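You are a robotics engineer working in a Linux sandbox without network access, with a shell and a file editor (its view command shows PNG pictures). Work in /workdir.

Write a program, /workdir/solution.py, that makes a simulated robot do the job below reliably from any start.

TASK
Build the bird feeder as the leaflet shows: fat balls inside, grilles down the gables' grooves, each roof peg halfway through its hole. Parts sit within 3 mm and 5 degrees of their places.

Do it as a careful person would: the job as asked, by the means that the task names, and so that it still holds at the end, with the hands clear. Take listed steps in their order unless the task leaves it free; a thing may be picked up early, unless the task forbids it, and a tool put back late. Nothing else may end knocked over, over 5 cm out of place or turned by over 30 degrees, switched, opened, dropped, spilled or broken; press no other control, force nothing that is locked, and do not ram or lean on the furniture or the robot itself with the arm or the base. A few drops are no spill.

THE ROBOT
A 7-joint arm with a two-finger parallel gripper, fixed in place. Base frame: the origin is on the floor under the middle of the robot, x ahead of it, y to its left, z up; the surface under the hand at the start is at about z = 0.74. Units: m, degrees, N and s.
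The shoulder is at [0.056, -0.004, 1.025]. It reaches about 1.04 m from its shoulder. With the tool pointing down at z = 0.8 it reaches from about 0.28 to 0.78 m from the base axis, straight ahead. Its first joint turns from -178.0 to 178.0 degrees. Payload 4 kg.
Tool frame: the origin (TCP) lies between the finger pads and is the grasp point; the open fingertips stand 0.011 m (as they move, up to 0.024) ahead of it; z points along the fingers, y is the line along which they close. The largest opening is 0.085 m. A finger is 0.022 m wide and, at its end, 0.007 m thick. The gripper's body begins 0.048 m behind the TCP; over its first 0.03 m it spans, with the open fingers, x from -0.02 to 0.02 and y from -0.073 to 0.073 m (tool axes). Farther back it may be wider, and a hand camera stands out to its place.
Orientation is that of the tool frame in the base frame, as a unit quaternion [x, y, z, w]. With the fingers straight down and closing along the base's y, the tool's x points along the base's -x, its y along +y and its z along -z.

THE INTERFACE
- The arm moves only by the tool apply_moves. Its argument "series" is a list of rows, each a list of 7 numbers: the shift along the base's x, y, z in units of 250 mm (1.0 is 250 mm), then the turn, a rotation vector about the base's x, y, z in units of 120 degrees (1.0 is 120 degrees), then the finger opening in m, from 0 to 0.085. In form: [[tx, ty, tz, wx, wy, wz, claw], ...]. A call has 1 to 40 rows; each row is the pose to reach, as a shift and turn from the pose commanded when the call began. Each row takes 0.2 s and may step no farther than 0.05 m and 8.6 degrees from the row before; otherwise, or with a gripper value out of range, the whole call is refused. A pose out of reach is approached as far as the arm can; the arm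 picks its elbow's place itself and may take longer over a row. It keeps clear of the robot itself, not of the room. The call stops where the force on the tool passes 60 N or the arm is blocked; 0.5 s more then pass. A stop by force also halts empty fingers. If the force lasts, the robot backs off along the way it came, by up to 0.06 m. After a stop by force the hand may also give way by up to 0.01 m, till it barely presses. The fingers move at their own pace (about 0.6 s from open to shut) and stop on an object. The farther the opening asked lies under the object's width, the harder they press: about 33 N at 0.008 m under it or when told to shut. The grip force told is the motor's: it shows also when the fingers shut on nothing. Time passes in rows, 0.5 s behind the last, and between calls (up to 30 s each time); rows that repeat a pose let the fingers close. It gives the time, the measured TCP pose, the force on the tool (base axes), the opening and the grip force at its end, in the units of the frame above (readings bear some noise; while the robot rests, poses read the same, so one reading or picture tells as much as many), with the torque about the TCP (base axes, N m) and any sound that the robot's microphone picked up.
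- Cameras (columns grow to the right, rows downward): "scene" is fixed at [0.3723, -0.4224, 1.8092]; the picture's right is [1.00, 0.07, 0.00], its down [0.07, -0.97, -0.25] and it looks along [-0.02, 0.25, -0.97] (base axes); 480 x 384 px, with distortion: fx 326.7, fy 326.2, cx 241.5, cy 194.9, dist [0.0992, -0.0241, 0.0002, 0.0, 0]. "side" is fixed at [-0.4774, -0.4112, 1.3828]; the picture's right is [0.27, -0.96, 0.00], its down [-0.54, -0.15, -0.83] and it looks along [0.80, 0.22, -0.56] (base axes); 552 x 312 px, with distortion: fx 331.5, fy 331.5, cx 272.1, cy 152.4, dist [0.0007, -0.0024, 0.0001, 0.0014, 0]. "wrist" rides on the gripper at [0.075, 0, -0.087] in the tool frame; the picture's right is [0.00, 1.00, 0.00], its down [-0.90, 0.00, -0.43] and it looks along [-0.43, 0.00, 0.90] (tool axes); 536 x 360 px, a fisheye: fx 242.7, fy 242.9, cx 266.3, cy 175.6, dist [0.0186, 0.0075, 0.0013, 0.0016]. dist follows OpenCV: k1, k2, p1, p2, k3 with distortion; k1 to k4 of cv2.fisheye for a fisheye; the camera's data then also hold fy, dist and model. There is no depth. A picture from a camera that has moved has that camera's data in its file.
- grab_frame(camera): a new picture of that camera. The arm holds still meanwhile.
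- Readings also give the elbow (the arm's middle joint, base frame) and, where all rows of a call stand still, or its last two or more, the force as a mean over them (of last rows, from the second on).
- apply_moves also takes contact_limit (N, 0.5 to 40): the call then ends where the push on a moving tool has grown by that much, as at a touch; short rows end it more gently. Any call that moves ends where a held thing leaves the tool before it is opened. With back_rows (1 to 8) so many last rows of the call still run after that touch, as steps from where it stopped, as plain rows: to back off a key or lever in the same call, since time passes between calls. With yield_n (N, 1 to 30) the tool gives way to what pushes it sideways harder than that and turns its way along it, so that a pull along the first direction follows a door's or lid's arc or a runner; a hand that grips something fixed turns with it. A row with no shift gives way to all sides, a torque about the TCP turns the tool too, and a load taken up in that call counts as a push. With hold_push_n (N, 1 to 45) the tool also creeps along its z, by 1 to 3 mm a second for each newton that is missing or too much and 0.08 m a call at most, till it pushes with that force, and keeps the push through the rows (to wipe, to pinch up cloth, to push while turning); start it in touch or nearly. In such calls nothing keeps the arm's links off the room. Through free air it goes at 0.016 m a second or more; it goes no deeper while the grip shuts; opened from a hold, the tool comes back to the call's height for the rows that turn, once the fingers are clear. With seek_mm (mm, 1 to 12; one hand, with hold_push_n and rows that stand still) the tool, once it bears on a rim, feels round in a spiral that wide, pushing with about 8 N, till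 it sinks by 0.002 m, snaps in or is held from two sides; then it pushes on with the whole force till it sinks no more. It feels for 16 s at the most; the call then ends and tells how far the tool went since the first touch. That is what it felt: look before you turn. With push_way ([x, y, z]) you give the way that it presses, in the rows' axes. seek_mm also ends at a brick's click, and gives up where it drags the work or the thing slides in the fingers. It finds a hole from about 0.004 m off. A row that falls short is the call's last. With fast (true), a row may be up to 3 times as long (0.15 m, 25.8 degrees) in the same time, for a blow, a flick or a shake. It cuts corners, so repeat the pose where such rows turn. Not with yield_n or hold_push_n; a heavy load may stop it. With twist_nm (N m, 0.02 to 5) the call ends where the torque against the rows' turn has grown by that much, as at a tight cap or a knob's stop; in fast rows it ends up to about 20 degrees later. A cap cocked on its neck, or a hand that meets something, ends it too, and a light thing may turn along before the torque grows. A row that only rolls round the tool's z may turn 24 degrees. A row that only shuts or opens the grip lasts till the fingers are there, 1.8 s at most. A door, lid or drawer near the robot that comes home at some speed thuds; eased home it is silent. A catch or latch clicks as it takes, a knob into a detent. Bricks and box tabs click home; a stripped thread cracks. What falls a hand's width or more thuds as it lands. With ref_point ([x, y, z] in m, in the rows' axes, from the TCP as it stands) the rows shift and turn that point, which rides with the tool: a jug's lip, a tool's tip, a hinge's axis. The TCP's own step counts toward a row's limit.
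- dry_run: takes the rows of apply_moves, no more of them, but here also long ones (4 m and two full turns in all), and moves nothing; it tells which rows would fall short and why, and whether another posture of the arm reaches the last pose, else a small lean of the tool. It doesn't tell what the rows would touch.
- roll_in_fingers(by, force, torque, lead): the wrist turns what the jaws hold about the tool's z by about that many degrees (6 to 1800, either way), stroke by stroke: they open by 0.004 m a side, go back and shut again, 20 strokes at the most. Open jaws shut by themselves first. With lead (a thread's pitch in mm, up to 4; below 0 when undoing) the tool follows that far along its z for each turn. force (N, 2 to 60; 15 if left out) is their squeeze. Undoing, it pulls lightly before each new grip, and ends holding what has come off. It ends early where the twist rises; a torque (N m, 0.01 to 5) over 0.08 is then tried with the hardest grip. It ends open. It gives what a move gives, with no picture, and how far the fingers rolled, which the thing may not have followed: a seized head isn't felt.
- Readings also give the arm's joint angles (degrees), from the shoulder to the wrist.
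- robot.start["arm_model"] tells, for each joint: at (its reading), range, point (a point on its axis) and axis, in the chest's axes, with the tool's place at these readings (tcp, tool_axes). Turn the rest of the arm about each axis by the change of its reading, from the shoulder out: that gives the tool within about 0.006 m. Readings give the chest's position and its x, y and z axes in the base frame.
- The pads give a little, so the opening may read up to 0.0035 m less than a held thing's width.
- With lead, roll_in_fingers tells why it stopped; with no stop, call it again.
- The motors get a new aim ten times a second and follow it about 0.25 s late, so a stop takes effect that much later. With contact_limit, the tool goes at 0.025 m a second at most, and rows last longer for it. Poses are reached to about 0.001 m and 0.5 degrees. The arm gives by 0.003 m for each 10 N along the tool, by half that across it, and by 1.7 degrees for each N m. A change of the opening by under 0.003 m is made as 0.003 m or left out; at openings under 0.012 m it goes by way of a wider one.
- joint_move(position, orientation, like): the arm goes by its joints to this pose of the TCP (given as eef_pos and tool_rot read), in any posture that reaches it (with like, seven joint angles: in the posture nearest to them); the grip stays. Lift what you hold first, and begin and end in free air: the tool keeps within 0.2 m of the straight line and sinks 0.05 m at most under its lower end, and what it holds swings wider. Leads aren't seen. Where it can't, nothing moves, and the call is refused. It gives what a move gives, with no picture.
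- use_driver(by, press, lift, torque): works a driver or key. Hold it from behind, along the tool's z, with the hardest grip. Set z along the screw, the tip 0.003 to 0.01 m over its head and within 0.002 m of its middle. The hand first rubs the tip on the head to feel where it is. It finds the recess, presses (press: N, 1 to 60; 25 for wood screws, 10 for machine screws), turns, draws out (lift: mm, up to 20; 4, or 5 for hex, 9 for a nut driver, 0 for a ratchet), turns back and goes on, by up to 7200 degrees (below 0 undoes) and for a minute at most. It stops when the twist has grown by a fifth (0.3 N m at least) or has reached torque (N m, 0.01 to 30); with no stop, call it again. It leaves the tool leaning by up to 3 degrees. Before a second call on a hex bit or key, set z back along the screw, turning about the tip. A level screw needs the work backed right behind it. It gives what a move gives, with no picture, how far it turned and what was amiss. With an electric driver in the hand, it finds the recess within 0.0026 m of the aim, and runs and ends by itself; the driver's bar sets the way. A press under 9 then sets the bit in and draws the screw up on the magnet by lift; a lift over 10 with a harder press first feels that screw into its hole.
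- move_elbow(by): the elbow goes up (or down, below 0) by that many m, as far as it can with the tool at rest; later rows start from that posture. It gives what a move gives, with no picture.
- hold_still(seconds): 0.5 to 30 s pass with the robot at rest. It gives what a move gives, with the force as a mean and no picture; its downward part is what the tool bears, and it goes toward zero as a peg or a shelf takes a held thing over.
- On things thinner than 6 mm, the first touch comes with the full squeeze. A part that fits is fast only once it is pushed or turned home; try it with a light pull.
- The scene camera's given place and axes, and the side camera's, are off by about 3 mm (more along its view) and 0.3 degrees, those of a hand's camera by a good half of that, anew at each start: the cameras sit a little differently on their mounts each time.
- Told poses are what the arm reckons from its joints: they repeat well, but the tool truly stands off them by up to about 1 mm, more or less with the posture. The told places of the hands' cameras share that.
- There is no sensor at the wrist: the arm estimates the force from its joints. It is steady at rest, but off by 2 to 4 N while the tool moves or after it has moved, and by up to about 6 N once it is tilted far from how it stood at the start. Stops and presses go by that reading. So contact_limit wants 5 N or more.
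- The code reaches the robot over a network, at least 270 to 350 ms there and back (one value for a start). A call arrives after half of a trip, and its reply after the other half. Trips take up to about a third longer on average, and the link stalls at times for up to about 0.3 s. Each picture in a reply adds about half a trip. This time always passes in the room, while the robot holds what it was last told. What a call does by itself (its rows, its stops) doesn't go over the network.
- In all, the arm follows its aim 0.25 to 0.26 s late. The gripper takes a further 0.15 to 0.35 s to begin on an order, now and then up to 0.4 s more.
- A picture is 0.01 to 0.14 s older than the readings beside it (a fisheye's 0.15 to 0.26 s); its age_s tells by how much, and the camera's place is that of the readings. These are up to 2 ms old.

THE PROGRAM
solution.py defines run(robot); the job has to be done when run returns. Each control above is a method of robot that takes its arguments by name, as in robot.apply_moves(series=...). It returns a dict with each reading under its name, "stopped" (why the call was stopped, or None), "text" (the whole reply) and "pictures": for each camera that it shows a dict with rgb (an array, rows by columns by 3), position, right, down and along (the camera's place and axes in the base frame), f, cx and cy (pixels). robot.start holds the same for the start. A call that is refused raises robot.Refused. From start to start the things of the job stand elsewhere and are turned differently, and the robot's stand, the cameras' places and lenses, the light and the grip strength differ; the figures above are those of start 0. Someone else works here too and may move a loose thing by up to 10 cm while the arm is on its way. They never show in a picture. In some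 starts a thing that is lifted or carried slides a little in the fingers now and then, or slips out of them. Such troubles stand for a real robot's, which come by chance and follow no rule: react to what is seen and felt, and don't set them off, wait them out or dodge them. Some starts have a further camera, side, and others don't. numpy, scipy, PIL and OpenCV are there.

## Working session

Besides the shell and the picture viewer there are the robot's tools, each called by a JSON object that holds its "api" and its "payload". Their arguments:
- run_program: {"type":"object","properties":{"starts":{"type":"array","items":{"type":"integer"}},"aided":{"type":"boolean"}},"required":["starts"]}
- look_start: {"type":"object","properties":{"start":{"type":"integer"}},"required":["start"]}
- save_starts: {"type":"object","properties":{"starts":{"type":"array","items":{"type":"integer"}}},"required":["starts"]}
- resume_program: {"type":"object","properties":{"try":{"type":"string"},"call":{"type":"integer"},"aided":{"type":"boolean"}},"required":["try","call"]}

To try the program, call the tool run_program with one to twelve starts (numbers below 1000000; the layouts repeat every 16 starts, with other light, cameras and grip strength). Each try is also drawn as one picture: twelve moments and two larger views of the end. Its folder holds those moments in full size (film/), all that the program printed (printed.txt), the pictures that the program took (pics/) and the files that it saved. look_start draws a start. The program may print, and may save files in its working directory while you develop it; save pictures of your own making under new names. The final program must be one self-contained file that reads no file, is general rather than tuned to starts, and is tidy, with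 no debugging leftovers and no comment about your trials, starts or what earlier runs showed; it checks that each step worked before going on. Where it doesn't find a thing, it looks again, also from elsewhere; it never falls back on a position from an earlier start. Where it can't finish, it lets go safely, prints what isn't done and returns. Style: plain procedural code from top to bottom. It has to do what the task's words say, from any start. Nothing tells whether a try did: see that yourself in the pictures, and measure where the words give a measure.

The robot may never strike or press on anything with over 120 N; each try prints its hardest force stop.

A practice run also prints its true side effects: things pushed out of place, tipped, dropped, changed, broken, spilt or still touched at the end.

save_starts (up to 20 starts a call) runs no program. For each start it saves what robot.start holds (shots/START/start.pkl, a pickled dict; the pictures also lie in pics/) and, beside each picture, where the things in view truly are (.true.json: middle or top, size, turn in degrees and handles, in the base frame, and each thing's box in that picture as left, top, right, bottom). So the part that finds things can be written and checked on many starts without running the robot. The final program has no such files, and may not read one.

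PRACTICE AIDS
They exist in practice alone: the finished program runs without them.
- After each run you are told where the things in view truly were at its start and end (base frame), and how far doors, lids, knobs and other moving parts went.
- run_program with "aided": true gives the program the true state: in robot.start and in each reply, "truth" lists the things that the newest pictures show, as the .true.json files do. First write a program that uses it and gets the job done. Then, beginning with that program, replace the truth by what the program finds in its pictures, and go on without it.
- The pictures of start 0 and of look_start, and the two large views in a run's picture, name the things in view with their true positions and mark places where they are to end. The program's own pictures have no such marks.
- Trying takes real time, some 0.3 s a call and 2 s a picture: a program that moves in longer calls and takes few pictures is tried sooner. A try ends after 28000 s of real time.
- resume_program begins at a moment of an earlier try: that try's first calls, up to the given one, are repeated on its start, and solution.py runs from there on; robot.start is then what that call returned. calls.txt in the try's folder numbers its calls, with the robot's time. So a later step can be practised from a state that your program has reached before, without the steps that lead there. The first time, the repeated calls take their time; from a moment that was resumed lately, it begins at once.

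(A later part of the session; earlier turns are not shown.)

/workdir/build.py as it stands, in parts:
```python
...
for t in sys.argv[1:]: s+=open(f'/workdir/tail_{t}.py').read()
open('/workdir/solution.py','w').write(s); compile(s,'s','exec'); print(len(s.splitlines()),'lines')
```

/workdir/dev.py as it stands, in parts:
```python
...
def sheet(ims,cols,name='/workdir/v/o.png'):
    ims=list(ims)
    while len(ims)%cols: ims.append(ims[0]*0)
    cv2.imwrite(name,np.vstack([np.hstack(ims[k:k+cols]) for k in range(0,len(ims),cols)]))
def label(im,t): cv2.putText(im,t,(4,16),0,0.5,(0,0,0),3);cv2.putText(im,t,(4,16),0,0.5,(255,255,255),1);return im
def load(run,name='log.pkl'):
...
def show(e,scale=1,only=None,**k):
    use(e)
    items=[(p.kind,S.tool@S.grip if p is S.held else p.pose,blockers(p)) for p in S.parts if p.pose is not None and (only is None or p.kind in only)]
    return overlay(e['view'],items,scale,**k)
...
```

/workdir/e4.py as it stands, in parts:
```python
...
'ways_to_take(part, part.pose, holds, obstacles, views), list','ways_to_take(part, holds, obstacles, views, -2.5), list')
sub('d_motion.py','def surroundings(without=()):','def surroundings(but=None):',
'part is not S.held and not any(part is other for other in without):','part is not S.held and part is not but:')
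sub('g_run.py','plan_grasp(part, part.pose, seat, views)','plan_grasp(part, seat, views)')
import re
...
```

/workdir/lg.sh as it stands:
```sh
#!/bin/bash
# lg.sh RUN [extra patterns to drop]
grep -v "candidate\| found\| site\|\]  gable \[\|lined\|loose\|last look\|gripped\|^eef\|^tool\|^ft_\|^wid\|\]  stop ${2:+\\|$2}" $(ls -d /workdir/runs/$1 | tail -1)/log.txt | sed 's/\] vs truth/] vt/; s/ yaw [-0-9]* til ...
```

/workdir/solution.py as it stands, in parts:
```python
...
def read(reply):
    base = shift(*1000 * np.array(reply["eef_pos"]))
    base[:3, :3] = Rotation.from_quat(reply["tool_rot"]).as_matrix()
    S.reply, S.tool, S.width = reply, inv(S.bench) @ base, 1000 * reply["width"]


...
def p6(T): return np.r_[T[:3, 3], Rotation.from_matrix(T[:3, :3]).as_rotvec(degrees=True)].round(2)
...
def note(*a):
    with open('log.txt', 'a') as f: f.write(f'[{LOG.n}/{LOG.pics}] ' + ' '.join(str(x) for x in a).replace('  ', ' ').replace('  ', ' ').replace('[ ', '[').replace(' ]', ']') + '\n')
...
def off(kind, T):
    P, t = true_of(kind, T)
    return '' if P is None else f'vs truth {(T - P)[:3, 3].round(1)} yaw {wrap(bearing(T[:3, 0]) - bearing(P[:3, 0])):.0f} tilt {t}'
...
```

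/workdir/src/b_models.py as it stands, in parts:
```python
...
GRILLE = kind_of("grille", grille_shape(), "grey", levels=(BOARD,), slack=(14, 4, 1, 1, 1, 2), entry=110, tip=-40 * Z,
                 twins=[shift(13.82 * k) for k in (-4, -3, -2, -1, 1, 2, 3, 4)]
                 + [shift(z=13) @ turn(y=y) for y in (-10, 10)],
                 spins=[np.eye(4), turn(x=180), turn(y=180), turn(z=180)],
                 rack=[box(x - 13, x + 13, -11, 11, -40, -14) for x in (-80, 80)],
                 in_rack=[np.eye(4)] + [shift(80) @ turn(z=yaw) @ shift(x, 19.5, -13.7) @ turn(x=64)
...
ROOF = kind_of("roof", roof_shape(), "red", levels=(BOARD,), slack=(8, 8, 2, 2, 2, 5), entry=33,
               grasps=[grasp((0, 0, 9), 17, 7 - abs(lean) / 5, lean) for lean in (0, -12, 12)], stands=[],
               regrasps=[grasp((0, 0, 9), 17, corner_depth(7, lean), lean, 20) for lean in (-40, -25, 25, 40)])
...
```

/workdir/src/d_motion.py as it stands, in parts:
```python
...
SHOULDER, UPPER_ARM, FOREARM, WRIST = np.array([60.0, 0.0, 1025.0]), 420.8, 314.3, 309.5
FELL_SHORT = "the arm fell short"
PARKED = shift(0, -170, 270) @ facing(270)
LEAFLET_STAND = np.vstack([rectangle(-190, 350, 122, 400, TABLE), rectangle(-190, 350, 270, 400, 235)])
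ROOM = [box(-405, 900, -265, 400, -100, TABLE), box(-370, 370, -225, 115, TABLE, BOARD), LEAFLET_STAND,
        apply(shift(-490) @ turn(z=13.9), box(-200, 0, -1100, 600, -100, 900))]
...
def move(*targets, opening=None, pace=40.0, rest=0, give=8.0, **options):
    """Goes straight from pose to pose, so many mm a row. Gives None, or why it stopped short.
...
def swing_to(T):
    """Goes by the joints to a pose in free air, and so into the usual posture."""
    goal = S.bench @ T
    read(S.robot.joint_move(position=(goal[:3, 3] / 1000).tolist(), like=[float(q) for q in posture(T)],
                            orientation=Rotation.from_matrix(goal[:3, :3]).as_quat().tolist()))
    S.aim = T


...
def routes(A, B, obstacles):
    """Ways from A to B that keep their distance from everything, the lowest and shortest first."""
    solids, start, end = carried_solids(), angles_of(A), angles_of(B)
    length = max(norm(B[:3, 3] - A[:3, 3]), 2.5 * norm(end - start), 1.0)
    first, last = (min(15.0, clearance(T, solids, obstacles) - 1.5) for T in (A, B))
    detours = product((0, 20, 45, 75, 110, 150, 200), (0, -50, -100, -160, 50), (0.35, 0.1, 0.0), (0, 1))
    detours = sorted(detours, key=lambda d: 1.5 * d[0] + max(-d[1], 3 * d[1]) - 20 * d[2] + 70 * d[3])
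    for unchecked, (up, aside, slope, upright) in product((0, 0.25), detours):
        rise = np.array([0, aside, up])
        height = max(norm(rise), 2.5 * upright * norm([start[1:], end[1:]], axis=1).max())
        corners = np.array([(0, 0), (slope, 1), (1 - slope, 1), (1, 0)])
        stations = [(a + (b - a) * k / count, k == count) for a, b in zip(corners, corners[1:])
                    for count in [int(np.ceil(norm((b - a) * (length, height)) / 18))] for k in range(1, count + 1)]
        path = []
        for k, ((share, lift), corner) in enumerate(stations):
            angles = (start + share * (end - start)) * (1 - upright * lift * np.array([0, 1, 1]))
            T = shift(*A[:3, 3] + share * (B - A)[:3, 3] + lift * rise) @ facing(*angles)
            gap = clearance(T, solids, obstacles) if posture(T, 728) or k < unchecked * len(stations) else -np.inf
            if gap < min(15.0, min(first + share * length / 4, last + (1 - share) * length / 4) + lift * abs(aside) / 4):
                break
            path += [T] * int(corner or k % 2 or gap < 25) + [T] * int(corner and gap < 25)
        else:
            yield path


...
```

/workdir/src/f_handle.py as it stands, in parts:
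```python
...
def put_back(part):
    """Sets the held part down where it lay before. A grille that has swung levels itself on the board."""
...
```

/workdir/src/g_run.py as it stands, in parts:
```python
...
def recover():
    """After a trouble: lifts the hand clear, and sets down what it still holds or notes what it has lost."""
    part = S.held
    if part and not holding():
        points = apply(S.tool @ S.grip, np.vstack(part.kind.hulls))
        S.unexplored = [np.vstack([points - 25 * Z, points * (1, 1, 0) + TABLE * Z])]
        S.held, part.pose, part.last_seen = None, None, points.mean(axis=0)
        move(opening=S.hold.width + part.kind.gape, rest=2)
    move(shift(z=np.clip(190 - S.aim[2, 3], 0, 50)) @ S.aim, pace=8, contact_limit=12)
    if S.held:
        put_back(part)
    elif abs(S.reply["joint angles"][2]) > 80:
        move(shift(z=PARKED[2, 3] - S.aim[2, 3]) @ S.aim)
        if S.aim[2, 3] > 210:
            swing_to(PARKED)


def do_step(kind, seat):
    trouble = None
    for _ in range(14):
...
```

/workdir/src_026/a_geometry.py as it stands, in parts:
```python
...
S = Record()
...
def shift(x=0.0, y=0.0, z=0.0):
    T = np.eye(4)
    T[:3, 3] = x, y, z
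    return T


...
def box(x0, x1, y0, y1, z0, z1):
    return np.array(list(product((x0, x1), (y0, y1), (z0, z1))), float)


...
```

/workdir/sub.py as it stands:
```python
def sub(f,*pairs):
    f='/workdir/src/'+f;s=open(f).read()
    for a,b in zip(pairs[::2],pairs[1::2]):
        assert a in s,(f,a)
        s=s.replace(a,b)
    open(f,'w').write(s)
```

```bash
cd /workdir; ./lg.sh '028*818' | grep -n "" | sed -n '/\[8[0-9][0-9]\//p' | cut -c1-230 | head -70; grep -m3 "short \[" runs/028*818/log.txt | cut -c1-700
```

```text
137:[800/293]  off aim [-3.01 0.87 4.69 -0.03 -0.31 -0.26] 8.0
138:[801/293] put 0 -0.86 [-7.25 0.26 -0.86] [-0.02 0.01 -0.1] [0.5, 0.4, 0.1] False False
139:[802/293]  off aim [-7.1 0.97 -0.01 -0.02 0.01 -0.1] 8.0
140:[803/293]  off aim [-7.11 1.07 -0.01 -0.02 0.01 -0.1] 8.0
141:[804/293]  off aim [-6.67 1.18 -0.55 -0.02 0.01 -0.1] 8.0
142:[805/293]  short [-7.91 1.58 -1.67 -0.07 -0.11 0.09] [-5.74 51.73 169.27] [270. 25. -0.] [13.2, 59.1, 5.0, 33.9, -8.9, 111.8, -11.2] [-13.65 53.31 167
143:[809/295] located grille [1.25 29.58 39.76 0.03 0.01 -0.29] 0.59 0.73 vs truth [-0.9 -0.3 -0.2] t 0
144:[809/295] FITTED grille 0.4 0.3 TRUE [2.2 29.9 40.] t 0 floor [1.2 -1.1 0.]
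145:[809/295]  splay 1.1 ['vs truth [-0. -0.6 0.3] t 0', 'vs truth [0.7 -0.5 0.7] t 0']
146:[809/295] ===== grille [0. -31. 40.] call 809 real 3471 cpu 927 clock 2497.4
147:[810/295]  off aim [1.21 -0.2 1.8 0.08 -0.13 0.05] 2.0
148:[813/297] located grille [-272.41 -91.36 15.5  0.02 0.  -0.09] 0.59 0.6 vs truth [0.3 0. -0.5] t 0
149:[813/297] plan 1.8 [359.91 -0.  0.02] 20
150:[821/298] DROP grille 7 15 [-163.37 -111.85 150.3]
151:[821/298] TROUBLE forced drop
152:[834/303] located grille [-124.74 -145.75 -13.  5.56 139.65 112.98] 0.62 0.54 vs truth [0.9 1.5 0.] t 80
153:[834/303] regrasp 186 28 14 42
154:[834/303] stand [-211.1 -122.14 2.3 -87.93 -87.98 54.98] 80 58.7 [357.28 -2.02 -12.1] [270.03 0. 26.]
155:[843/305] grip [-0. 0.81 0. -0.07 -0. 0.22] 0.49 [-0. 0.81 0. -0.07 -0. 0.22] 0 vs truth [0.3 0.2 2.5] t 119
156:[853/306]  elbow [56.7, 28.4, 29.8] [47.7, 27.0, 16.7] [-0.37 -0.07 -1.42 -0.04 0.11 -0.26] clock: 2616.7 eef_pos: [0.4141, 0.3387, 0.9088] tool_rot: 
157:[854/307] located grille [-214.19 -121.  -2.66 -89.59 -92.81 54.37] 0.63 0.66 vs truth [0.5 0.3 0.3] t 119
158:[854/307] plan 24.7 [452.03 -0.87 60.03] 20
159:[861/308]  joints [85.9, 77.4, 125.6, 109.7, -63.5, 117.2, -175.4] [-178.51 -146.61 51.98] [452.62 -0.8 60.29]
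160:[861/308]  short [-77.83 -153.41 -79.68 -3.26 -2.74 51.4] [-48.45 -42.7 245.88] [368.83 -0.06 4.19] [85.9, 77.4, 125.6, 109.7, -63.5, 117.2, -175.4] [
161:[862/308]  joints [85.5, 77.1, 125.7, 109.5, -63.4, 117.3, -175.5] [-126.28 -196.11 166.2] [420.26 0.33 0.09]
162:[862/308]  short [-89.86 -192.83 -84.57 0.25 -0.27 59.81] [-34.72 -1.58 252.77] [359.98 -0.01 0.01] [85.5, 77.1, 125.7, 109.5, -63.4, 117.3, -175.5] [
163:[863/308]  joints [85.0, 76.7, 125.3, 109.1, -63.2, 117.4, -175.3] [-124.58 -194.41 168.2] [419.79 0.33 0.09]
164:[863/308]  short [-88.46 -191.33 -83.37 -0.08 0.24 59.92] [-34.72 -1.58 252.77] [359.98 -0.01 0.01] [85.0, 76.7, 125.3, 109.1, -63.2, 117.4, -175.3] [
165:[863/308] TROUBLE the arm fell short
166:[864/308]  joints [84.9, 75.1, 126.1, 108.3, -62.0, 117.8, -175.0] [-123.18 -192.91 169.4] [419.9 -0.25 0.05]
167:[864/308]  off aim [2.2 -0.1 -7.5 0.09 0.33 -0.] 8.0
168:[865/308]  joints [84.8, 75.1, 126.2, 108.4, -61.9, 117.8, -175.3] [-123.18 -192.91 190.] [419.9 -0.25 0.05]
169:[865/308]  short [-104.02 -20.2 -77.5  0.64 0.36 129.64] [-16.17 -173.01 259.5] [289.67 -0.03 0.01] [84.8, 75.1, 126.2, 108.4, -61.9, 117.8, -175.3] [
170:[866/308]  joints [84.6, 74.9, 126.2, 108.6, -61.7, 117.6, -174.9] [-120.18 -193.2 182.] [419.32 -0.37 0.49]
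171:[866/308]  short [-105.66 -20.48 -98.4  0.62 0.35 134.39] [-12.02 -172.32 281.2] [284.93 -0.04 0.05] [84.6, 74.9, 126.2, 108.6, -61.7, 117.6, -174.9] 
172:[867/308]  joints [84.8, 75.2, 126.6, 108.6, -61.3, 117.5, -175.3] [-117.68 -192.8 182.8] [419.32 -0.37 0.49]
173:[867/308]  short [-105.17 -21.03 -78.7  0.04 -0.29 134.63] [-11.21 -172.17 261.7] [284.22 0.  0.] [84.8, 75.2, 126.6, 108.6, -61.3, 117.5, -175.3] [-1
174:[867/308] TROUBLE the arm fell short
175:[868/308]  joints [84.9, 74.5, 127.0, 107.8, -60.8, 117.8, -175.6] [-116.38 -193.2 183.] [418.85 0.22 0.06]
176:[869/308]  joints [84.8, 74.4, 127.0, 108.0, -60.6, 117.7, -175.4] [-116.38 -193.2 190.] [418.85 0.22 0.06]
177:[869/308]  short [-100.11 -20.65 -69.9  0.04 -0.25 129.31] [-15.28 -173.05 259.5] [289.54 0.03 0.01] [84.8, 74.4, 127.0, 108.0, -60.6, 117.7, -175.4] 
178:[870/308]  joints [84.6, 74.1, 127.1, 108.5, -60.6, 117.6, -175.2] [-115.38 -193.7 189.6] [418.85 0.22 0.06]
179:[870/308]  short [-101.64 -21.13 -91.26 0.75 -0.16 133.49] [-11.54 -172.37 281.96] [284.88 0.02 0.01] [84.6, 74.1, 127.1, 108.5, -60.6, 117.6, -175.2]
180:[871/308]  joints [84.6, 74.2, 127.1, 108.1, -60.3, 117.7, -175.3] [-113.18 -193.5 190.7] [418.37 0.06 0.61]
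181:[871/308]  short [-101.9 -21.56 -71.45 0.04 -0.29 134.24] [-10.78 -172.24 262.45] [284.13 0.  0.] [84.6, 74.2, 127.1, 108.1, -60.3, 117.7, -175.3] [-1
182:[871/308] TROUBLE the arm fell short
183:[872/308]  joints [84.6, 74.2, 127.1, 108.1, -60.3, 117.7, -175.3] [-112.68 -193.8 191.] [418.37 0.22 0.06]
184:[873/308]  joints [84.6, 74.2, 127.1, 108.3, -60.1, 117.6, -175.1] [-112.68 -193.8 191.] [418.37 0.22 0.06]
185:[873/308]  short [-96.89 -21.07 -68.83 0.04 -0.24 128.9] [-14.79 -173.12 259.63] [289.47 0.03 0.01] [84.6, 74.2, 127.1, 108.3, -60.1, 117.6, -175.1] [
186:[874/308]  joints [84.4, 74.0, 127.2, 108.4, -59.9, 117.6, -175.2] [-111.68 -194.2 190.8] [418.37 0.22 0.06]
187:[874/308]  short [-98.31 -21.17 -90.38 0.16 -0.1 133.07] [-11.17 -172.42 282.08] [284.84 0.02 0.01] [84.4, 74.0, 127.2, 108.4, -59.9, 117.6, -175.2] [
188:[875/308]  joints [84.3, 74.0, 127.3, 108.5, -59.8, 117.6, -175.4] [-109.48 -193.59 191.7] [417.9 0.08 0.14]
189:[875/308]  short [-97.86 -21.74 -70.64 0.16 -0.13 133.23] [-10.43 -172.25 262.54] [284.09 -0.  0.] [84.3, 74.0, 127.3, 108.5, -59.8, 117.6, -175.4] [-
190:[875/308] TROUBLE the arm fell short
191:[876/308]  joints [84.3, 74.0, 127.3, 108.5, -59.8, 117.6, -175.4] [-108.28 -193.99 191.9] [417.32 0.08 0.14]
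192:[877/308]  joints [84.3, 74.0, 127.3, 108.7, -59.7, 117.5, -175.3] [-108.28 -193.99 191.9] [417.32 0.08 0.14]
193:[877/308]  short [-93.27 -21.24 -68.55 0.14 -0.1 127.98] [-14.21 -173.15 259.75] [289.34 0.01 0.02] [84.3, 74.0, 127.3, 108.7, -59.7, 117.5, -175.3] [
194:[878/308]  joints [84.1, 73.8, 127.4, 108.8, -59.5, 117.5, -175.3] [-107.48 -194.39 191.2] [417.32 0.08 0.14]
195:[878/308]  short [-94.53 -21.35 -89.72 0.15 -0.11 132.08] [-10.75 -172.44 282.12] [284.73 0.01 0.01] [84.1, 73.8, 127.4, 108.8, -59.5, 117.5, -175.3] 
196:[879/308]  joints [84.0, 73.8, 127.5, 108.9, -59.4, 117.5, -175.6] [-105.28 -193.79 192.4] [416.82 0.08 0.14]
197:[879/308]  short [-94.55 -22.02 -70.31 0.16 -0.13 132.36] [-10.03 -172.27 262.61] [283.98 -0.  0.] [84.0, 73.8, 127.5, 108.9, -59.4, 117.5, -175.6] [-
198:[879/308] TROUBLE the arm fell short
199:[880/308]  joints [84.0, 73.9, 127.5, 108.9, -59.4, 117.5, -175.6] [-104.58 -194.29 192.3] [416.34 0.08 0.14]
200:[881/308]  joints [83.8, 73.7, 127.5, 108.9, -59.2, 117.4, -175.4] [-104.58 -194.29 192.3] [416.34 0.08 0.14]
201:[881/308]  short [-89.56 -20.5 -66.9 0.14 -0.1 127.14] [-13.73 -173.19 259.8] [289.21 0.01 0.02] [83.8, 73.7, 127.5, 108.9, -59.2, 117.4, -175.4] [-10
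202:[882/308]  joints [83.7, 73.4, 127.7, 109.5, -59.2, 117.3, -175.3] [-103.28 -193.69 192.9] [416.34 0.08 0.14]
203:[882/308]  short [-90.85 -22.02 -88.99 0.72 -0.04 131.24] [-10.33 -172.37 282.29] [284.63 0.01 0.01] [83.7, 73.4, 127.7, 109.5, -59.2, 117.3, -175.3] 
204:[883/308]  joints [83.7, 73.6, 127.6, 109.2, -58.9, 117.4, -175.3] [-101.18 -194.38 193.3] [415.87 -0.06 0.58]
205:[883/308]  short [-91.25 -22.16 -69.9 0.  0. 131.98] [-9.64 -172.32 262.7] [283.89 -0.  0.] [83.7, 73.6, 127.6, 109.2, -58.9, 117.4, -175.3] [-100.88 
206:[883/308] TROUBLE the arm fell short
[805/293]  short [-7.91 1.58 -1.67 -0.07 -0.11 0.09] [-5.74 51.73 169.27] [270. 25. -0.] [13.2, 59.1, 5.0, 33.9, -8.9, 111.8, -11.2] [-13.65 53.31 167.6] [270.06 25.07 0.12] ce: 0.0 joint angles: [13.2, 59.1, 5.0, 33.9, -8.9, 111.8, -11.2] elbow: [0.413, 0.0768, 1.2399] joints allow a turn about the tool's z of: [170.0, -200.0] chest position: [0.0001, 0.0002, 1.0249] chest axes: [[1.0, 0.0, 0.0], [0.0, 1.0, 0.0], [0.0, 0.0, 1.0]]
[861/308]  short [-77.83 -153.41 -79.68 -3.26 -2.74 51.4] [-48.45 -42.7 245.88] [368.83 -0.06 4.19] [85.9, 77.4, 125.6, 109.7, -63.5, 117.2, -175.4] [-126.28 -196.11 166.2] [420.26 0.33 0.09] n: row 12 (row 12: joint 6, 7 at its end (1 is at the shoulder); short by 0.017 m and 6.0 degrees) joints allow a turn about the tool's z of: [0.0, -360.0] chest position: [0.0001, 0.0002, 1.0249] chest axes: [[1.0, 0.0, 0.0], [0.0, 1.0, 0.0], [0.0, 0.0, 1.0]]
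[862/308]  short [-89.86 -192.83 -84.57 0.25 -0.27 59.81] [-34.72 -1.58 252.77] [359.98 -0.01 0.01] [85.5, 77.1, 125.7, 109.5, -63.4, 117.3, -175.5] [-124.58 -194.41 168.2] [419.79 0.33 0.09] can: row 1 (row 1: joint 6, 7 at its end (1 is at the shoulder); short by 0.033 m and 6.0 degrees) joints allow a turn about the tool's z of: [0.0, -360.0] chest position: [0.0001, 0.0002, 1.0249] chest axes: [[1.0, 0.0, 0.0], [0.0, 1.0, 0.0], [0.0, 0.0, 1.0]]
```

```bash
cd /workdir; ./lg.sh '028*818' 'joints' | sed -n '/\[1[6-9][0-9]\//p;/\[2[0-6][0-9]\//p' | cut -c1-200 | head -40; cat runs/028*818/printed.txt | tail -20; ls runs/028*818
```

```text
[166/45] located perch [2.14 -67.09 17.47 0.01 0.01 0.07] 0.85 0.85 vs truth [0.9 -0. 0.5] t 0
[166/45] FITTED perch 0.9 0.1 TRUE [1.3 -67.1 17.] t 0 floor [1.2 -1.1 0.]
[166/45] ===== sunflower seed cup [-132. 0. 5.] call 166 real 731 cpu 101 clock 344.8
[170/47] located sunflower seed cup [-106.79 -243.15 -14.46 22.73 0.51 2.09] 0.73 0.77 vs truth [0.7 0. 0.5] t 24
[170/47] plan 10.1 [275.86 2.31 1.48] 56
[178/48]  !! None heard: thud [0.5, 1.5, 0.9]
[178/48] DROP sunflower seed cup 3 20 [-107.07 -296.99 115.]
[178/48] TROUBLE forced drop
[205/59]  elbow [-0.9, 44.7, 28.0] [-3.8, 43.9, 22.4] [-0.35 -0.09 0.04 -0.19 0.04 0.17] clock: 454.1 eef_pos: [0.6608, -0.0724, 0.884] tool_rot: [0.
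[206/60] located sunflower seed cup [196.19 156.45 10.15 102.33 -0.16 1.27] 0.21 0.21 vs truth [310.7 468.7 771.2] t 0
[206/60] TROUBLE the sunflower seed cup isn't where it was
[209/60]  elbow [7.4, 48.6, 31.4] [4.5, 47.8, 23.9] [-0.45 -0.28 -0.3 0.08 0.08 -0.1] clock: 461.3 eef_pos: [0.6772, -0.0516, 0.9557] tool_rot: [-
[232/70]  elbow [7.2, 38.5, 47.1] [-12.3, 33.1, 11.3] [-0.41 0.64 -0.1 0.08 0.08 0.22] clock: 546.6 eef_pos: [0.5564, -0.1684, 0.9559] tool_rot: [0
[239/73]  elbow [-4.3, 36.2, -32.4] [11.7, 32.4, -4.0] [-0.82 0.32 -0.7 0.11 0. 0.06] clock: 563.5 eef_pos: [0.5614, 0.127, 0.9553] tool_rot: [1.0
[242/74]  elbow [21.2, 15.8, -25.6] [21.0, 15.9, -25.6] [-0.66 0.17 0.3 0.16 -0.03 0.02] clock: 569.0 eef_pos: [0.3344, 0.2442, 0.9563] tool_rot: [0.
[257/80]  elbow [-21.3, 51.8, -28.9] [-10.1, 48.8, 3.1] [-0.95 0.49 -0.1 0.08 0.08 -0.1] clock: 631.0 eef_pos: [0.6779, -0.1211, 0.9559] tool_rot: [0
[261/81]  elbow [60.2, 26.6, 45.0] [56.7, 25.5, 39.5] [-0.39 0.52 -0.2 0.08 0.24 0.06] clock: 665.4 eef_pos: [0.4467, 0.2217, 0.9658] tool_rot: [-0
[264/82]  elbow [57.4, 38.1, 32.5] [52.0, 36.5, 22.1] [-0.59 0.22 -0.24 -0.09 -0.02 -0.01] clock: 669.7 eef_pos: [0.4766, 0.4066, 0.9688] tool_rot: [-
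calls.txt
check.pkl
film
film.png
log.pkl
log.txt
pics
printed.txt
solution.py
```

```bash
cd /workdir; ./lg.sh '028*812' 'joints\|elbow\|off aim' | sed -n '/===== grille \[0. 31/,/===== grille \[0. -31/p' | cut -c1-170 | head -50; cat dev.py | head -60
```

```text
[248/73] ===== grille [0. 31. 40.] call 248 real 969 cpu 145 clock 540.4
[253/75] located grille [-273.02 -34.47 15.82 0.02 0.  0.05] 0.66 0.72 vs truth [-0.4 0.3 -0.2] t 0
[253/75] plan 1.8 [180.05 0. -0.02] 20
[261/76] DROP grille 1 25 [-244.66 -34.2 104.4]
[261/76] TROUBLE forced drop
[275/81] located grille [-271.49 -60.83 28.97 -1.2 -167.29 -64.66] 0.57 0.54 vs truth [0.3 0.1 -1.] t 44
[275/81] TROUBLE there is no way to grip the grille
[280/83] located grille [-272.47 -90.23 15.18 1.69 0.26 0.02] 0.64 0.66 vs truth [0.7 0.4 -0.8] t 2
[280/83] TROUBLE there is no way to grip the grille
[285/85] located grille [-271.59 -60.94 27.57 -0. -167.48 -64.79] 0.61 0.66 vs truth [0.2 0. -2.4] t 44
[285/85] TROUBLE there is no way to grip the grille
[290/87] located grille [-272.26 -87.2 15.1  6.09 -0.27 0.23] 0.75 0.67 vs truth [0.9 3.4 -0.9] t 2
[290/87] TROUBLE there is no way to grip the grille
[295/89] located grille [-271.58 -61.01 29.32 -0.01 -167.04 -66.64] 0.57 0.65 vs truth [0.2 -0.1 -0.7] t 44
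[295/89] TROUBLE there is no way to grip the grille
[344/109] located grille [-261.06 -89.08 16.77 0.01 0.  -0.84] 0.41 0.37 vs truth [12.1 1.6 0.8] t 2
[344/109] plan 1.8 [359.16 -0.  0.01] 20
[348/110] TROUBLE the hand met something on its way to the grille
[353/112] located grille [53.66 113.23 14.63 0.02 0. -0.58] 0.35 0.48 vs truth [325.5 174.2 -15.4] t 44
[353/112] TROUBLE the grille isn't where it was
[399/132] located grille [-274.02 -89.86 17.23 0.01 -0.01 1.14] 0.51 0.56 vs truth [-0.9 0.8 1.2] t 2
[399/132] plan 1.8 [181.14 -0.01 -0.01] 20
[403/133] TROUBLE the hand met something on its way to the grille
[408/135] located grille [129.87 114.61 15.96 0.04 0.01 -0.97] 0.36 0.36 vs truth [401.7 175.5 -14.] t 44
[408/135] TROUBLE the grille isn't where it was
[455/155] located grille [-272.68 -90.96 16.17 0.01 0.  -0.04] 0.54 0.58 vs truth [0.5 -0.3 0.2] t 2
[455/155] plan 31.7 [179.96 0. -0.01] 20
[459/156] TROUBLE the hand met something on its way to the grille
[465/158] located grille [142.19 113.73 15.52 0.01 -0. -0.01] 0.35 0.44 vs truth [411.2 174.7 -14.5] t 44
[465/158] TROUBLE the grille isn't where it was
[512/178] located grille [-266.7 -88.  16.97 0.01 0.  -0.53] 0.39 0.42 vs truth [6.4 2.6 1.] t 2
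[512/178] plan 31.8 [359.47 -0.  0.01] 20
[516/179] TROUBLE the hand met something on its way to the grille
[521/181] located grille [51.08 117.36 15.1 0.01 -0.  0.21] 0.48 0.52 vs truth [320.1 178.3 -14.9] t 44
[521/181] plan 1.8 [180.21 -0. -0.01] 20
[529/182] TROUBLE the fingers missed the grille
[529/182] FAILED grille Trouble(Trouble('the fingers missed the grille'))
[530/182] ===== grille [0. -31. 40.] call 530 real 2403 cpu 537 clock 1471.5
import sys,pickle,glob,time,json,os
for f in sorted(glob.glob('/workdir/src/*.py'))+['/workdir/tail_log.py']: exec(compile(open(f).read(),f,'exec'))
def note(*a): print(*a)
def overlay(view,items,scale=2,crop=None,hand=False,gain=None,at=None):
    g=gain or 150/S.white.mean()
    im=cv2.resize(np.clip(view.lens['rgb'][...,::-1]*float(g),0,255).astype(np.uint8),None,fx=scale,fy=scale,interpolation=cv2.INTER_CUBIC)
    P=lambda u:tuple(np.round((u*scale+(scale-1)/2)*8).astype(int))
    allp=[]
    for it in items:
        kind,T=it[:2];others=it[2] if len(it)>2 else []
        e,o=visible_edges(kind,T,view,others)
        if not len(e): continue
        pts,gain_,off,tr=match_edges(kind,T,view,e,o,1.0);uv=project(view,pts)[0];allp.append(uv)
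        for u,w in zip(uv,tr): cv2.circle(im,P(u),9,(0,255,255) if w>.4 else (255,0,255),-1,cv2.LINE_AA,3)
    if hand:
        for s in finger_solids(view.opening)+PALM[:1]:
            e=shape([s]).edges;uv,ok=project(view,apply(tool_of(view),e[:,:3]))
            for u in uv[ok]: cv2.circle(im,P(u),8,(255,255,0),-1,cv2.LINE_AA,3)
    if crop:
        c=(np.vstack(allp).min(0)+np.vstack(allp).max(0))/2*scale if allp else np.array(im.shape[1::-1])/2
        if at is not None: c=project(view,np.array([at],float))[0][0]*scale
        im=cv2.getRectSubPix(im,crop,tuple(map(float,c.round())))
    return im
def sheet(ims,cols,name='/workdir/v/o.png'):
    ims=list(ims)
    while len(ims)%cols: ims.append(ims[0]*0)
    cv2.imwrite(name,np.vstack([np.hstack(ims[k:k+cols]) for k in range(0,len(ims),cols)]))
def label(im,t): cv2.putText(im,t,(4,16),0,0.5,(0,0,0),3);cv2.putText(im,t,(4,16),0,0.5,(255,255,255),1);return im
def load(run,name='log.pkl'):
    d=sorted(glob.glob(f'/workdir/runs/{run}'))[-1];out=[]
    with open(d+'/'+name,'rb') as f:
        while True:
            try: e=pickle.load(f)
            except EOFError: break
            if 'pic' in e:
                p=dict(e['pic']);p['rgb']=cv2.imdecode(p['rgb'],1);e['view']=make_view(p,e.get('width',e['opening']))
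            out.append(e)
    return out
def use(e):
    S.bench,S.mount_error,S.white=e['bench'],e['mount_error'],e['white'];LOG.last=e.get('truth')
    if 'aim' in e:
        S.parts=[part_of(KINDS[n]) for n,_,_ in e['parts']]
        for p,(_,P,s) in zip(S.parts,e['parts']): p.pose,p.seat=P,s
        S.unexplored=[];S.hold=e.get('hold')
        for p,h in zip(S.parts,e.get('slots') or []): p.slot=h
        S.floor=S.parts[0];S.held=None if e['held'] is None else S.parts[e['held']]
        S.racks,S.grip,S.aim,S.tool,S.opening,S.width=e['racks'],e['grip'],e['aim'],e['tool'],e['opening'],e['width']
def show(e,scale=1,only=None,**k):
    use(e)
    items=[(p.kind,S.tool@S.grip if p is S.held else p.pose,blockers(p)) for p in S.parts if p.pose is not None and (only is None or p.kind in only)]
    return overlay(e['view'],items,scale,**k)
def local_truth(T):
    out=[]
    for t in T or []:
        P=inv(S.bench)@shift(*np.array(t['centre'])*1000)@turn(z=t['yaw']);out.append((t['name'],P,t.get('tilt',0)))
    return out
```

```bash
cd /workdir; cat > t_v2.py <<'E'
from dev import *
run=sys.argv[1]; L=load(run); idx=[int(a) for a in sys.argv[2:]]
ims=[]
for i in idx:
    e=L[i-1]; ims.append(label(show(e,1,only=[GRILLE,ROOF]),str(i)))
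sheet(ims,2)
E
python t_v2.py '028*812' 80 81 82 83
```

```text
(no output)
```

View /workdir/v/o.png

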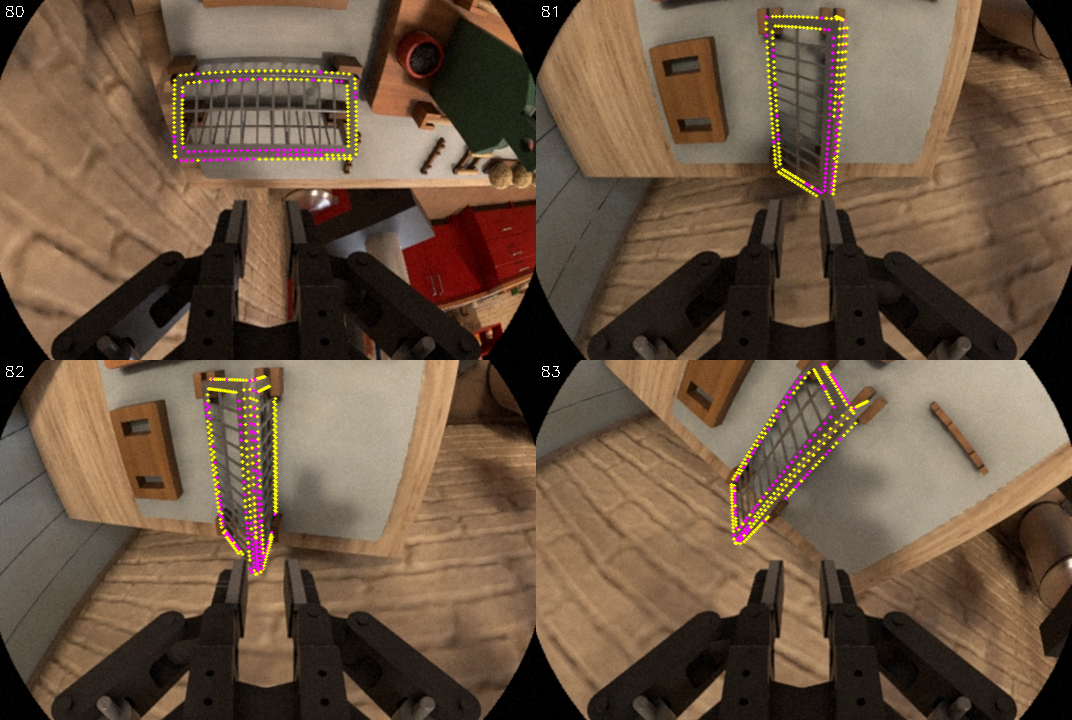

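```bash
cd /workdir; grep -H "held thi" runs/0{1,2}*/log.txt | grep -v TROUBLE | sed 's/runs\///; s/\/log.txt//' | cut -c1-150 | wc -l; for f in $(grep -l "held thi" runs/0{1,2}*/log.txt); do n=$(grep -n "!! .*held thi" $f | head -1 | cut -d: -f1); [ -z "$n" ] && continue; echo "$(echo $f | cut -d/ -f2) | $(head -$n $f | grep '=====' | tail -1 | sed 's/.*===== //; s/ \[.*//') | $(sed -n "$((n-1))p" $f | cut -c1-40) | $(sed -n "${n}p" $f | cut -c1-45) | $(tail -n +$n $f | grep -m1 'found\|located' | sed 's/.*tilt/tilt/')"; done; ls runs | sed 's/_.*//' | uniq -c | tr '\n' ' '
```

```text
39
016_start209 | grille | [351/96] gripped 4.0 19.8 [-0.26 -0.48 - | [353/96]  !! stopped in row 6: the held thing | tilt 10
017_start208 | grille | [1032/138] TROUBLE the grille doesn't go | [1035/138]  !! stopped in row 9: the held thi | 
017_start210 | sunflower seed cup | [242/72] gripped 39.6 33.5 [-0.24 -0.38  | [243/72]  !! stopped in row 6: the held thing | tilt 24
017_start214 | roof | [468/122]  lined [-0.03 0.02 36.04] [0.8 | [469/122]  !! stopped in row 5: the held thin | [510/140] TROUBLE a roof wasn't found
017_start215 | grille | [801/123] TROUBLE the arm fell short | [809/123]  !! stopped in row 16: the held thi | tilt 8
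017_start223 | roof | [557/128]  lined [-0.28 0.33 34.57] [0.5 | [558/128]  !! stopped in row 5: the held thin | [599/146] TROUBLE a roof wasn't found
022_start327 | grille | [373/100] gripped 3.5 40.1 [-0.02 -0.06  | [375/100]  !! stopped in row 7: the held thin | tilt 90
022_start331 | gable | [38/16] gripped 24.1 24.2 [0.56 -0.31 0. | [39/16]  !! stopped in row 6: the held thing  | tilt 0
023_start404 | peanut cup | [283/80] gripped 40.0 41.8 [0.94 0.17 -0 | [285/80]  !! stopped in row 6: the held thing | tilt 90
023_start412 | gable | [37/16] gripped 24.0 36.7 [0.35 0.69 -0. | [39/16]  !! stopped in row 6: the held thing  | tilt 0
024_start523 | gable | [37/16] gripped 23.9 24.2 [0.49 0.33 -0. | [38/16]  !! stopped in row 6: the held thing  | tilt 0
025_start609 | grille | [357/97] gripped 3.6 26.4 [-0.33 0.56 0. | [358/97]  !! stopped in row 6: the held thing | tilt 0
025_start612 | gable | [74/24] gripped 24.1 30.0 [-0.12 -0. 0.3 | [75/24]  !! stopped in row 6: the held thing  | tilt 0
026_start705 | gable | [66/24] gripped 24.1 34.3 [0.02 -0.31 -0 | [68/24]  !! stopped in row 4: the held thing  | tilt 0
027_start811 | gable | [181/44] gripped 24.1 17.8 [0.43 0.09 -0 | [182/44]  !! stopped in row 6: the held thing | tilt 0
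028_start812 | gable | [39/16] gripped 24.0 29.8 [-0.54 -0.45 0 | [40/16]  !! stopped in row 6: the held thing  | tilt 0
028_start815 | peanut cup | [300/79] gripped 39.3 30.5 [-0.09 -0.4 0 | [302/79]  !! stopped in row 1: the held thing | tilt 0
028_start821 | roof | [440/115] gripped 18.1 24.6 [0.01 1.04 0 | [441/115]  !! stopped in row 6: the held thin | tilt 0
028_start822 | grille | [296/87] gripped 80.0 38.0 [1.83 0.92 -3 | [298/87]  !! stopped in row 2: the held thing | tilt 74
      1 002       1 003       1 004       1 006       1 007      12 008       1 009       1 010       1 011       1 012       1 013       1 014       1 015      12 016      12 017       1 018       1 019       1 020       1 021      12 022      12 023      12 024      12 025      12 026      12 027      10 028 
```

```bash
cd /workdir; cp -r src src_028; cat sub.py; cat > /tmp/e.py <<'E'
from sub import sub
sub('g_run.py', '''    if S.held:
        put_back(part)
    elif abs(S.reply["joint angles"][2]) > 80:
        move(shift(z=PARKED[2, 3] - S.aim[2, 3]) @ S.aim)
        if S.aim[2, 3] > 210:
            swing_to(PARKED)
''', '''    if abs(S.reply["joint angles"][2]) > 80:
        high = shift(z=60) @ PARKED
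        move(shift(z=high[2, 3] - S.aim[2, 3]) @ S.aim)
        if S.aim[2, 3] > (270 if S.held else 210):
            swing_to(high)
    if S.held:
        put_back(part)
''')
sub('d_motion.py', '''    detours = sorted(detours, key=lambda d: 1.5 * d[0] + max(-d[1], 3 * d[1]) - 20 * d[2] + 70 * d[3])
''', '''    room = min(A[1, 3], B[1, 3]) - TABLE_EDGE if S.held else np.inf
    detours = sorted(detours, key=lambda d: 1.5 * d[0] + max(-d[1], 3 * d[1]) - 20 * d[2] + 70 * d[3]
                     + 400 * (-d[1] > max(0, room - 30)))
''', '''FELL_SHORT = "the arm fell short"
''', '''TABLE_EDGE = -265
FELL_SHORT = "the arm fell short"
''', 'ROOM = [box(-405, 900, -265, 400', 'ROOM = [box(-405, 900, TABLE_EDGE, 400')
E
PYTHONPATH=. python /tmp/e.py; awk 'length>120 {print FILENAME": "FNR": "length}' src/*.py | wc -l;  grep -v "note(" -h src/*.py | awk 'length>125' | wc -l; grep -v "note(" -h src/*.py | awk 'length>120' | wc -l
```

```text
def sub(f,*pairs):
    f='/workdir/src/'+f;s=open(f).read()
    for a,b in zip(pairs[::2],pairs[1::2]):
        assert a in s,(f,a)
        s=s.replace(a,b)
    open(f,'w').write(s)
27
6
21
```

```bash
cd /workdir; cat > final.py <<'E'
import glob,re,ast
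s=''.join(open(f).read() for f in sorted(glob.glob('/workdir/src/*.py')))
out=[l for l in s.split('\n') if not re.match(r'\s*(note\(|checkpoint\(|if .*: note\(|before = S.reply\["joint)',l)]
s='\n'.join(out)
s=re.sub(r'\n\n+(# -----)',r'\n\n\n\1',s)
assert 'note(' not in s and 'p6(' not in s and ' off(' not in s
compile(s,'s','exec');open('/workdir/solution.py','w').write(s);print(len(s.splitlines()),'lines')
for i,l in enumerate(s.split('\n')):
    if len(l)>120: print(i+1,l)
E
python final.py; python -m pyflakes solution.py 2>&1 | head
```

```text
1659 lines
207         np.vstack([ring((0, 0, z), radius, count=12) for z, radius in ((-240, 50), (-280, 64), (-340, 64), (-375, 35))])]
283                    grasps=[grasp((0, 0, z), 40, 10, lean, z) for z in (5, 9) for lean in (0, -25, -38, -52, -60, 25, 40, 56)],
294                 + pinches(gable_shape(), 16, turn(z=90), [(0, 0, 128), *product([0], (-32, 32), (30, 60, 85))], (12,), 20),
589     beside = points[(beyond > 4) & (depth > -12) & (points[:, 2] > low[2] + min(0.5 * (high[2] - low[2]), 70) - 20)][:60]
606         yaws = np.arange(0, kind.period, max(3, 360 / reach)) if rest[2, 2] == 1 else np.arange(0, 360, max(6, 360 / reach))
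628                         + [(x, 0, z, *Z * (1 if abs(x) < 84 else -1)) for x in (-96, -80, 80, 96) for z in (-27, -9, 9, 27)]
672     skin, corners = GRILLE_LINES if kind is GRILLE else skin_of(kind), kind.shape.points[::1 + len(kind.shape.points) // 30]
685         best = np.argsort(-scores)[:200] if step == 1 else np.arange(0, len(scores), 16) + scores.reshape(-1, 16).argmax(axis=1)
693         if scores[k] > 0 and all(norm(points[:, None] - apply(T, corners), axis=2).min(axis=1).max() > 20 for _, T in places):
727     """How clearly the views show a grille's top rail to end at both its ends and not before: its bars look like posts."""
897             if gap < min(15.0, min(first + share * length / 4, last + (1 - share) * length / 4) + lift * abs(aside) / 4):
913     """Takes the hand and what it holds to a pose, clear of everything. Where the arm falls short, it goes another way."""
922         stopped = move(*[A, A] * (A is not S.aim), *paths[-1], *[B, target] * (B is not target), opening=opening, give=2.0)
939              for T in [shift(*point) @ facing(*np.add((heading, lean, roll), change)) @ shift(-35, 0, -distance - farther)]
1013     alike = [points for other in others if other.kind.colour == kind.colour for points in placed(other.pose, other.kind.hulls)]
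1037             pose, support = best_fit(kind, guess, close, blockers(part), slack_of(kind, guess), tries=6, twins=kind.twins)
1038             possible = overlap(kind, pose, others, barred) < 0.2 and apply(pose, kind.shape.points)[:, 2].min() > TABLE - 8
1216             plans.append(Record(cost=hold.cost + cost + 1.5 * (part.kind.gape - gape), hold=hold, spin=spin, opening=opening))
1336         pose, support = fit(GABLE, gable.pose, views, (0.6, 0.6, 0.4, 0.05, 0.15, 0.4), gable.pose, blockers(gable), NARROW)
1472     landings = [[best_spin(kind, stand, hold.tool, min(85, hold.width + kind.gape), [40 * Z], obstacles) for hold in holds]
1538     poses = [best_fit(GABLE, gable.pose, views, blockers(gable), (0.4, 0.4, 0.3, 0.1, 2, 0.3))[0] for gable in standing_gables()]
python3.13: No module named pyflakes
```

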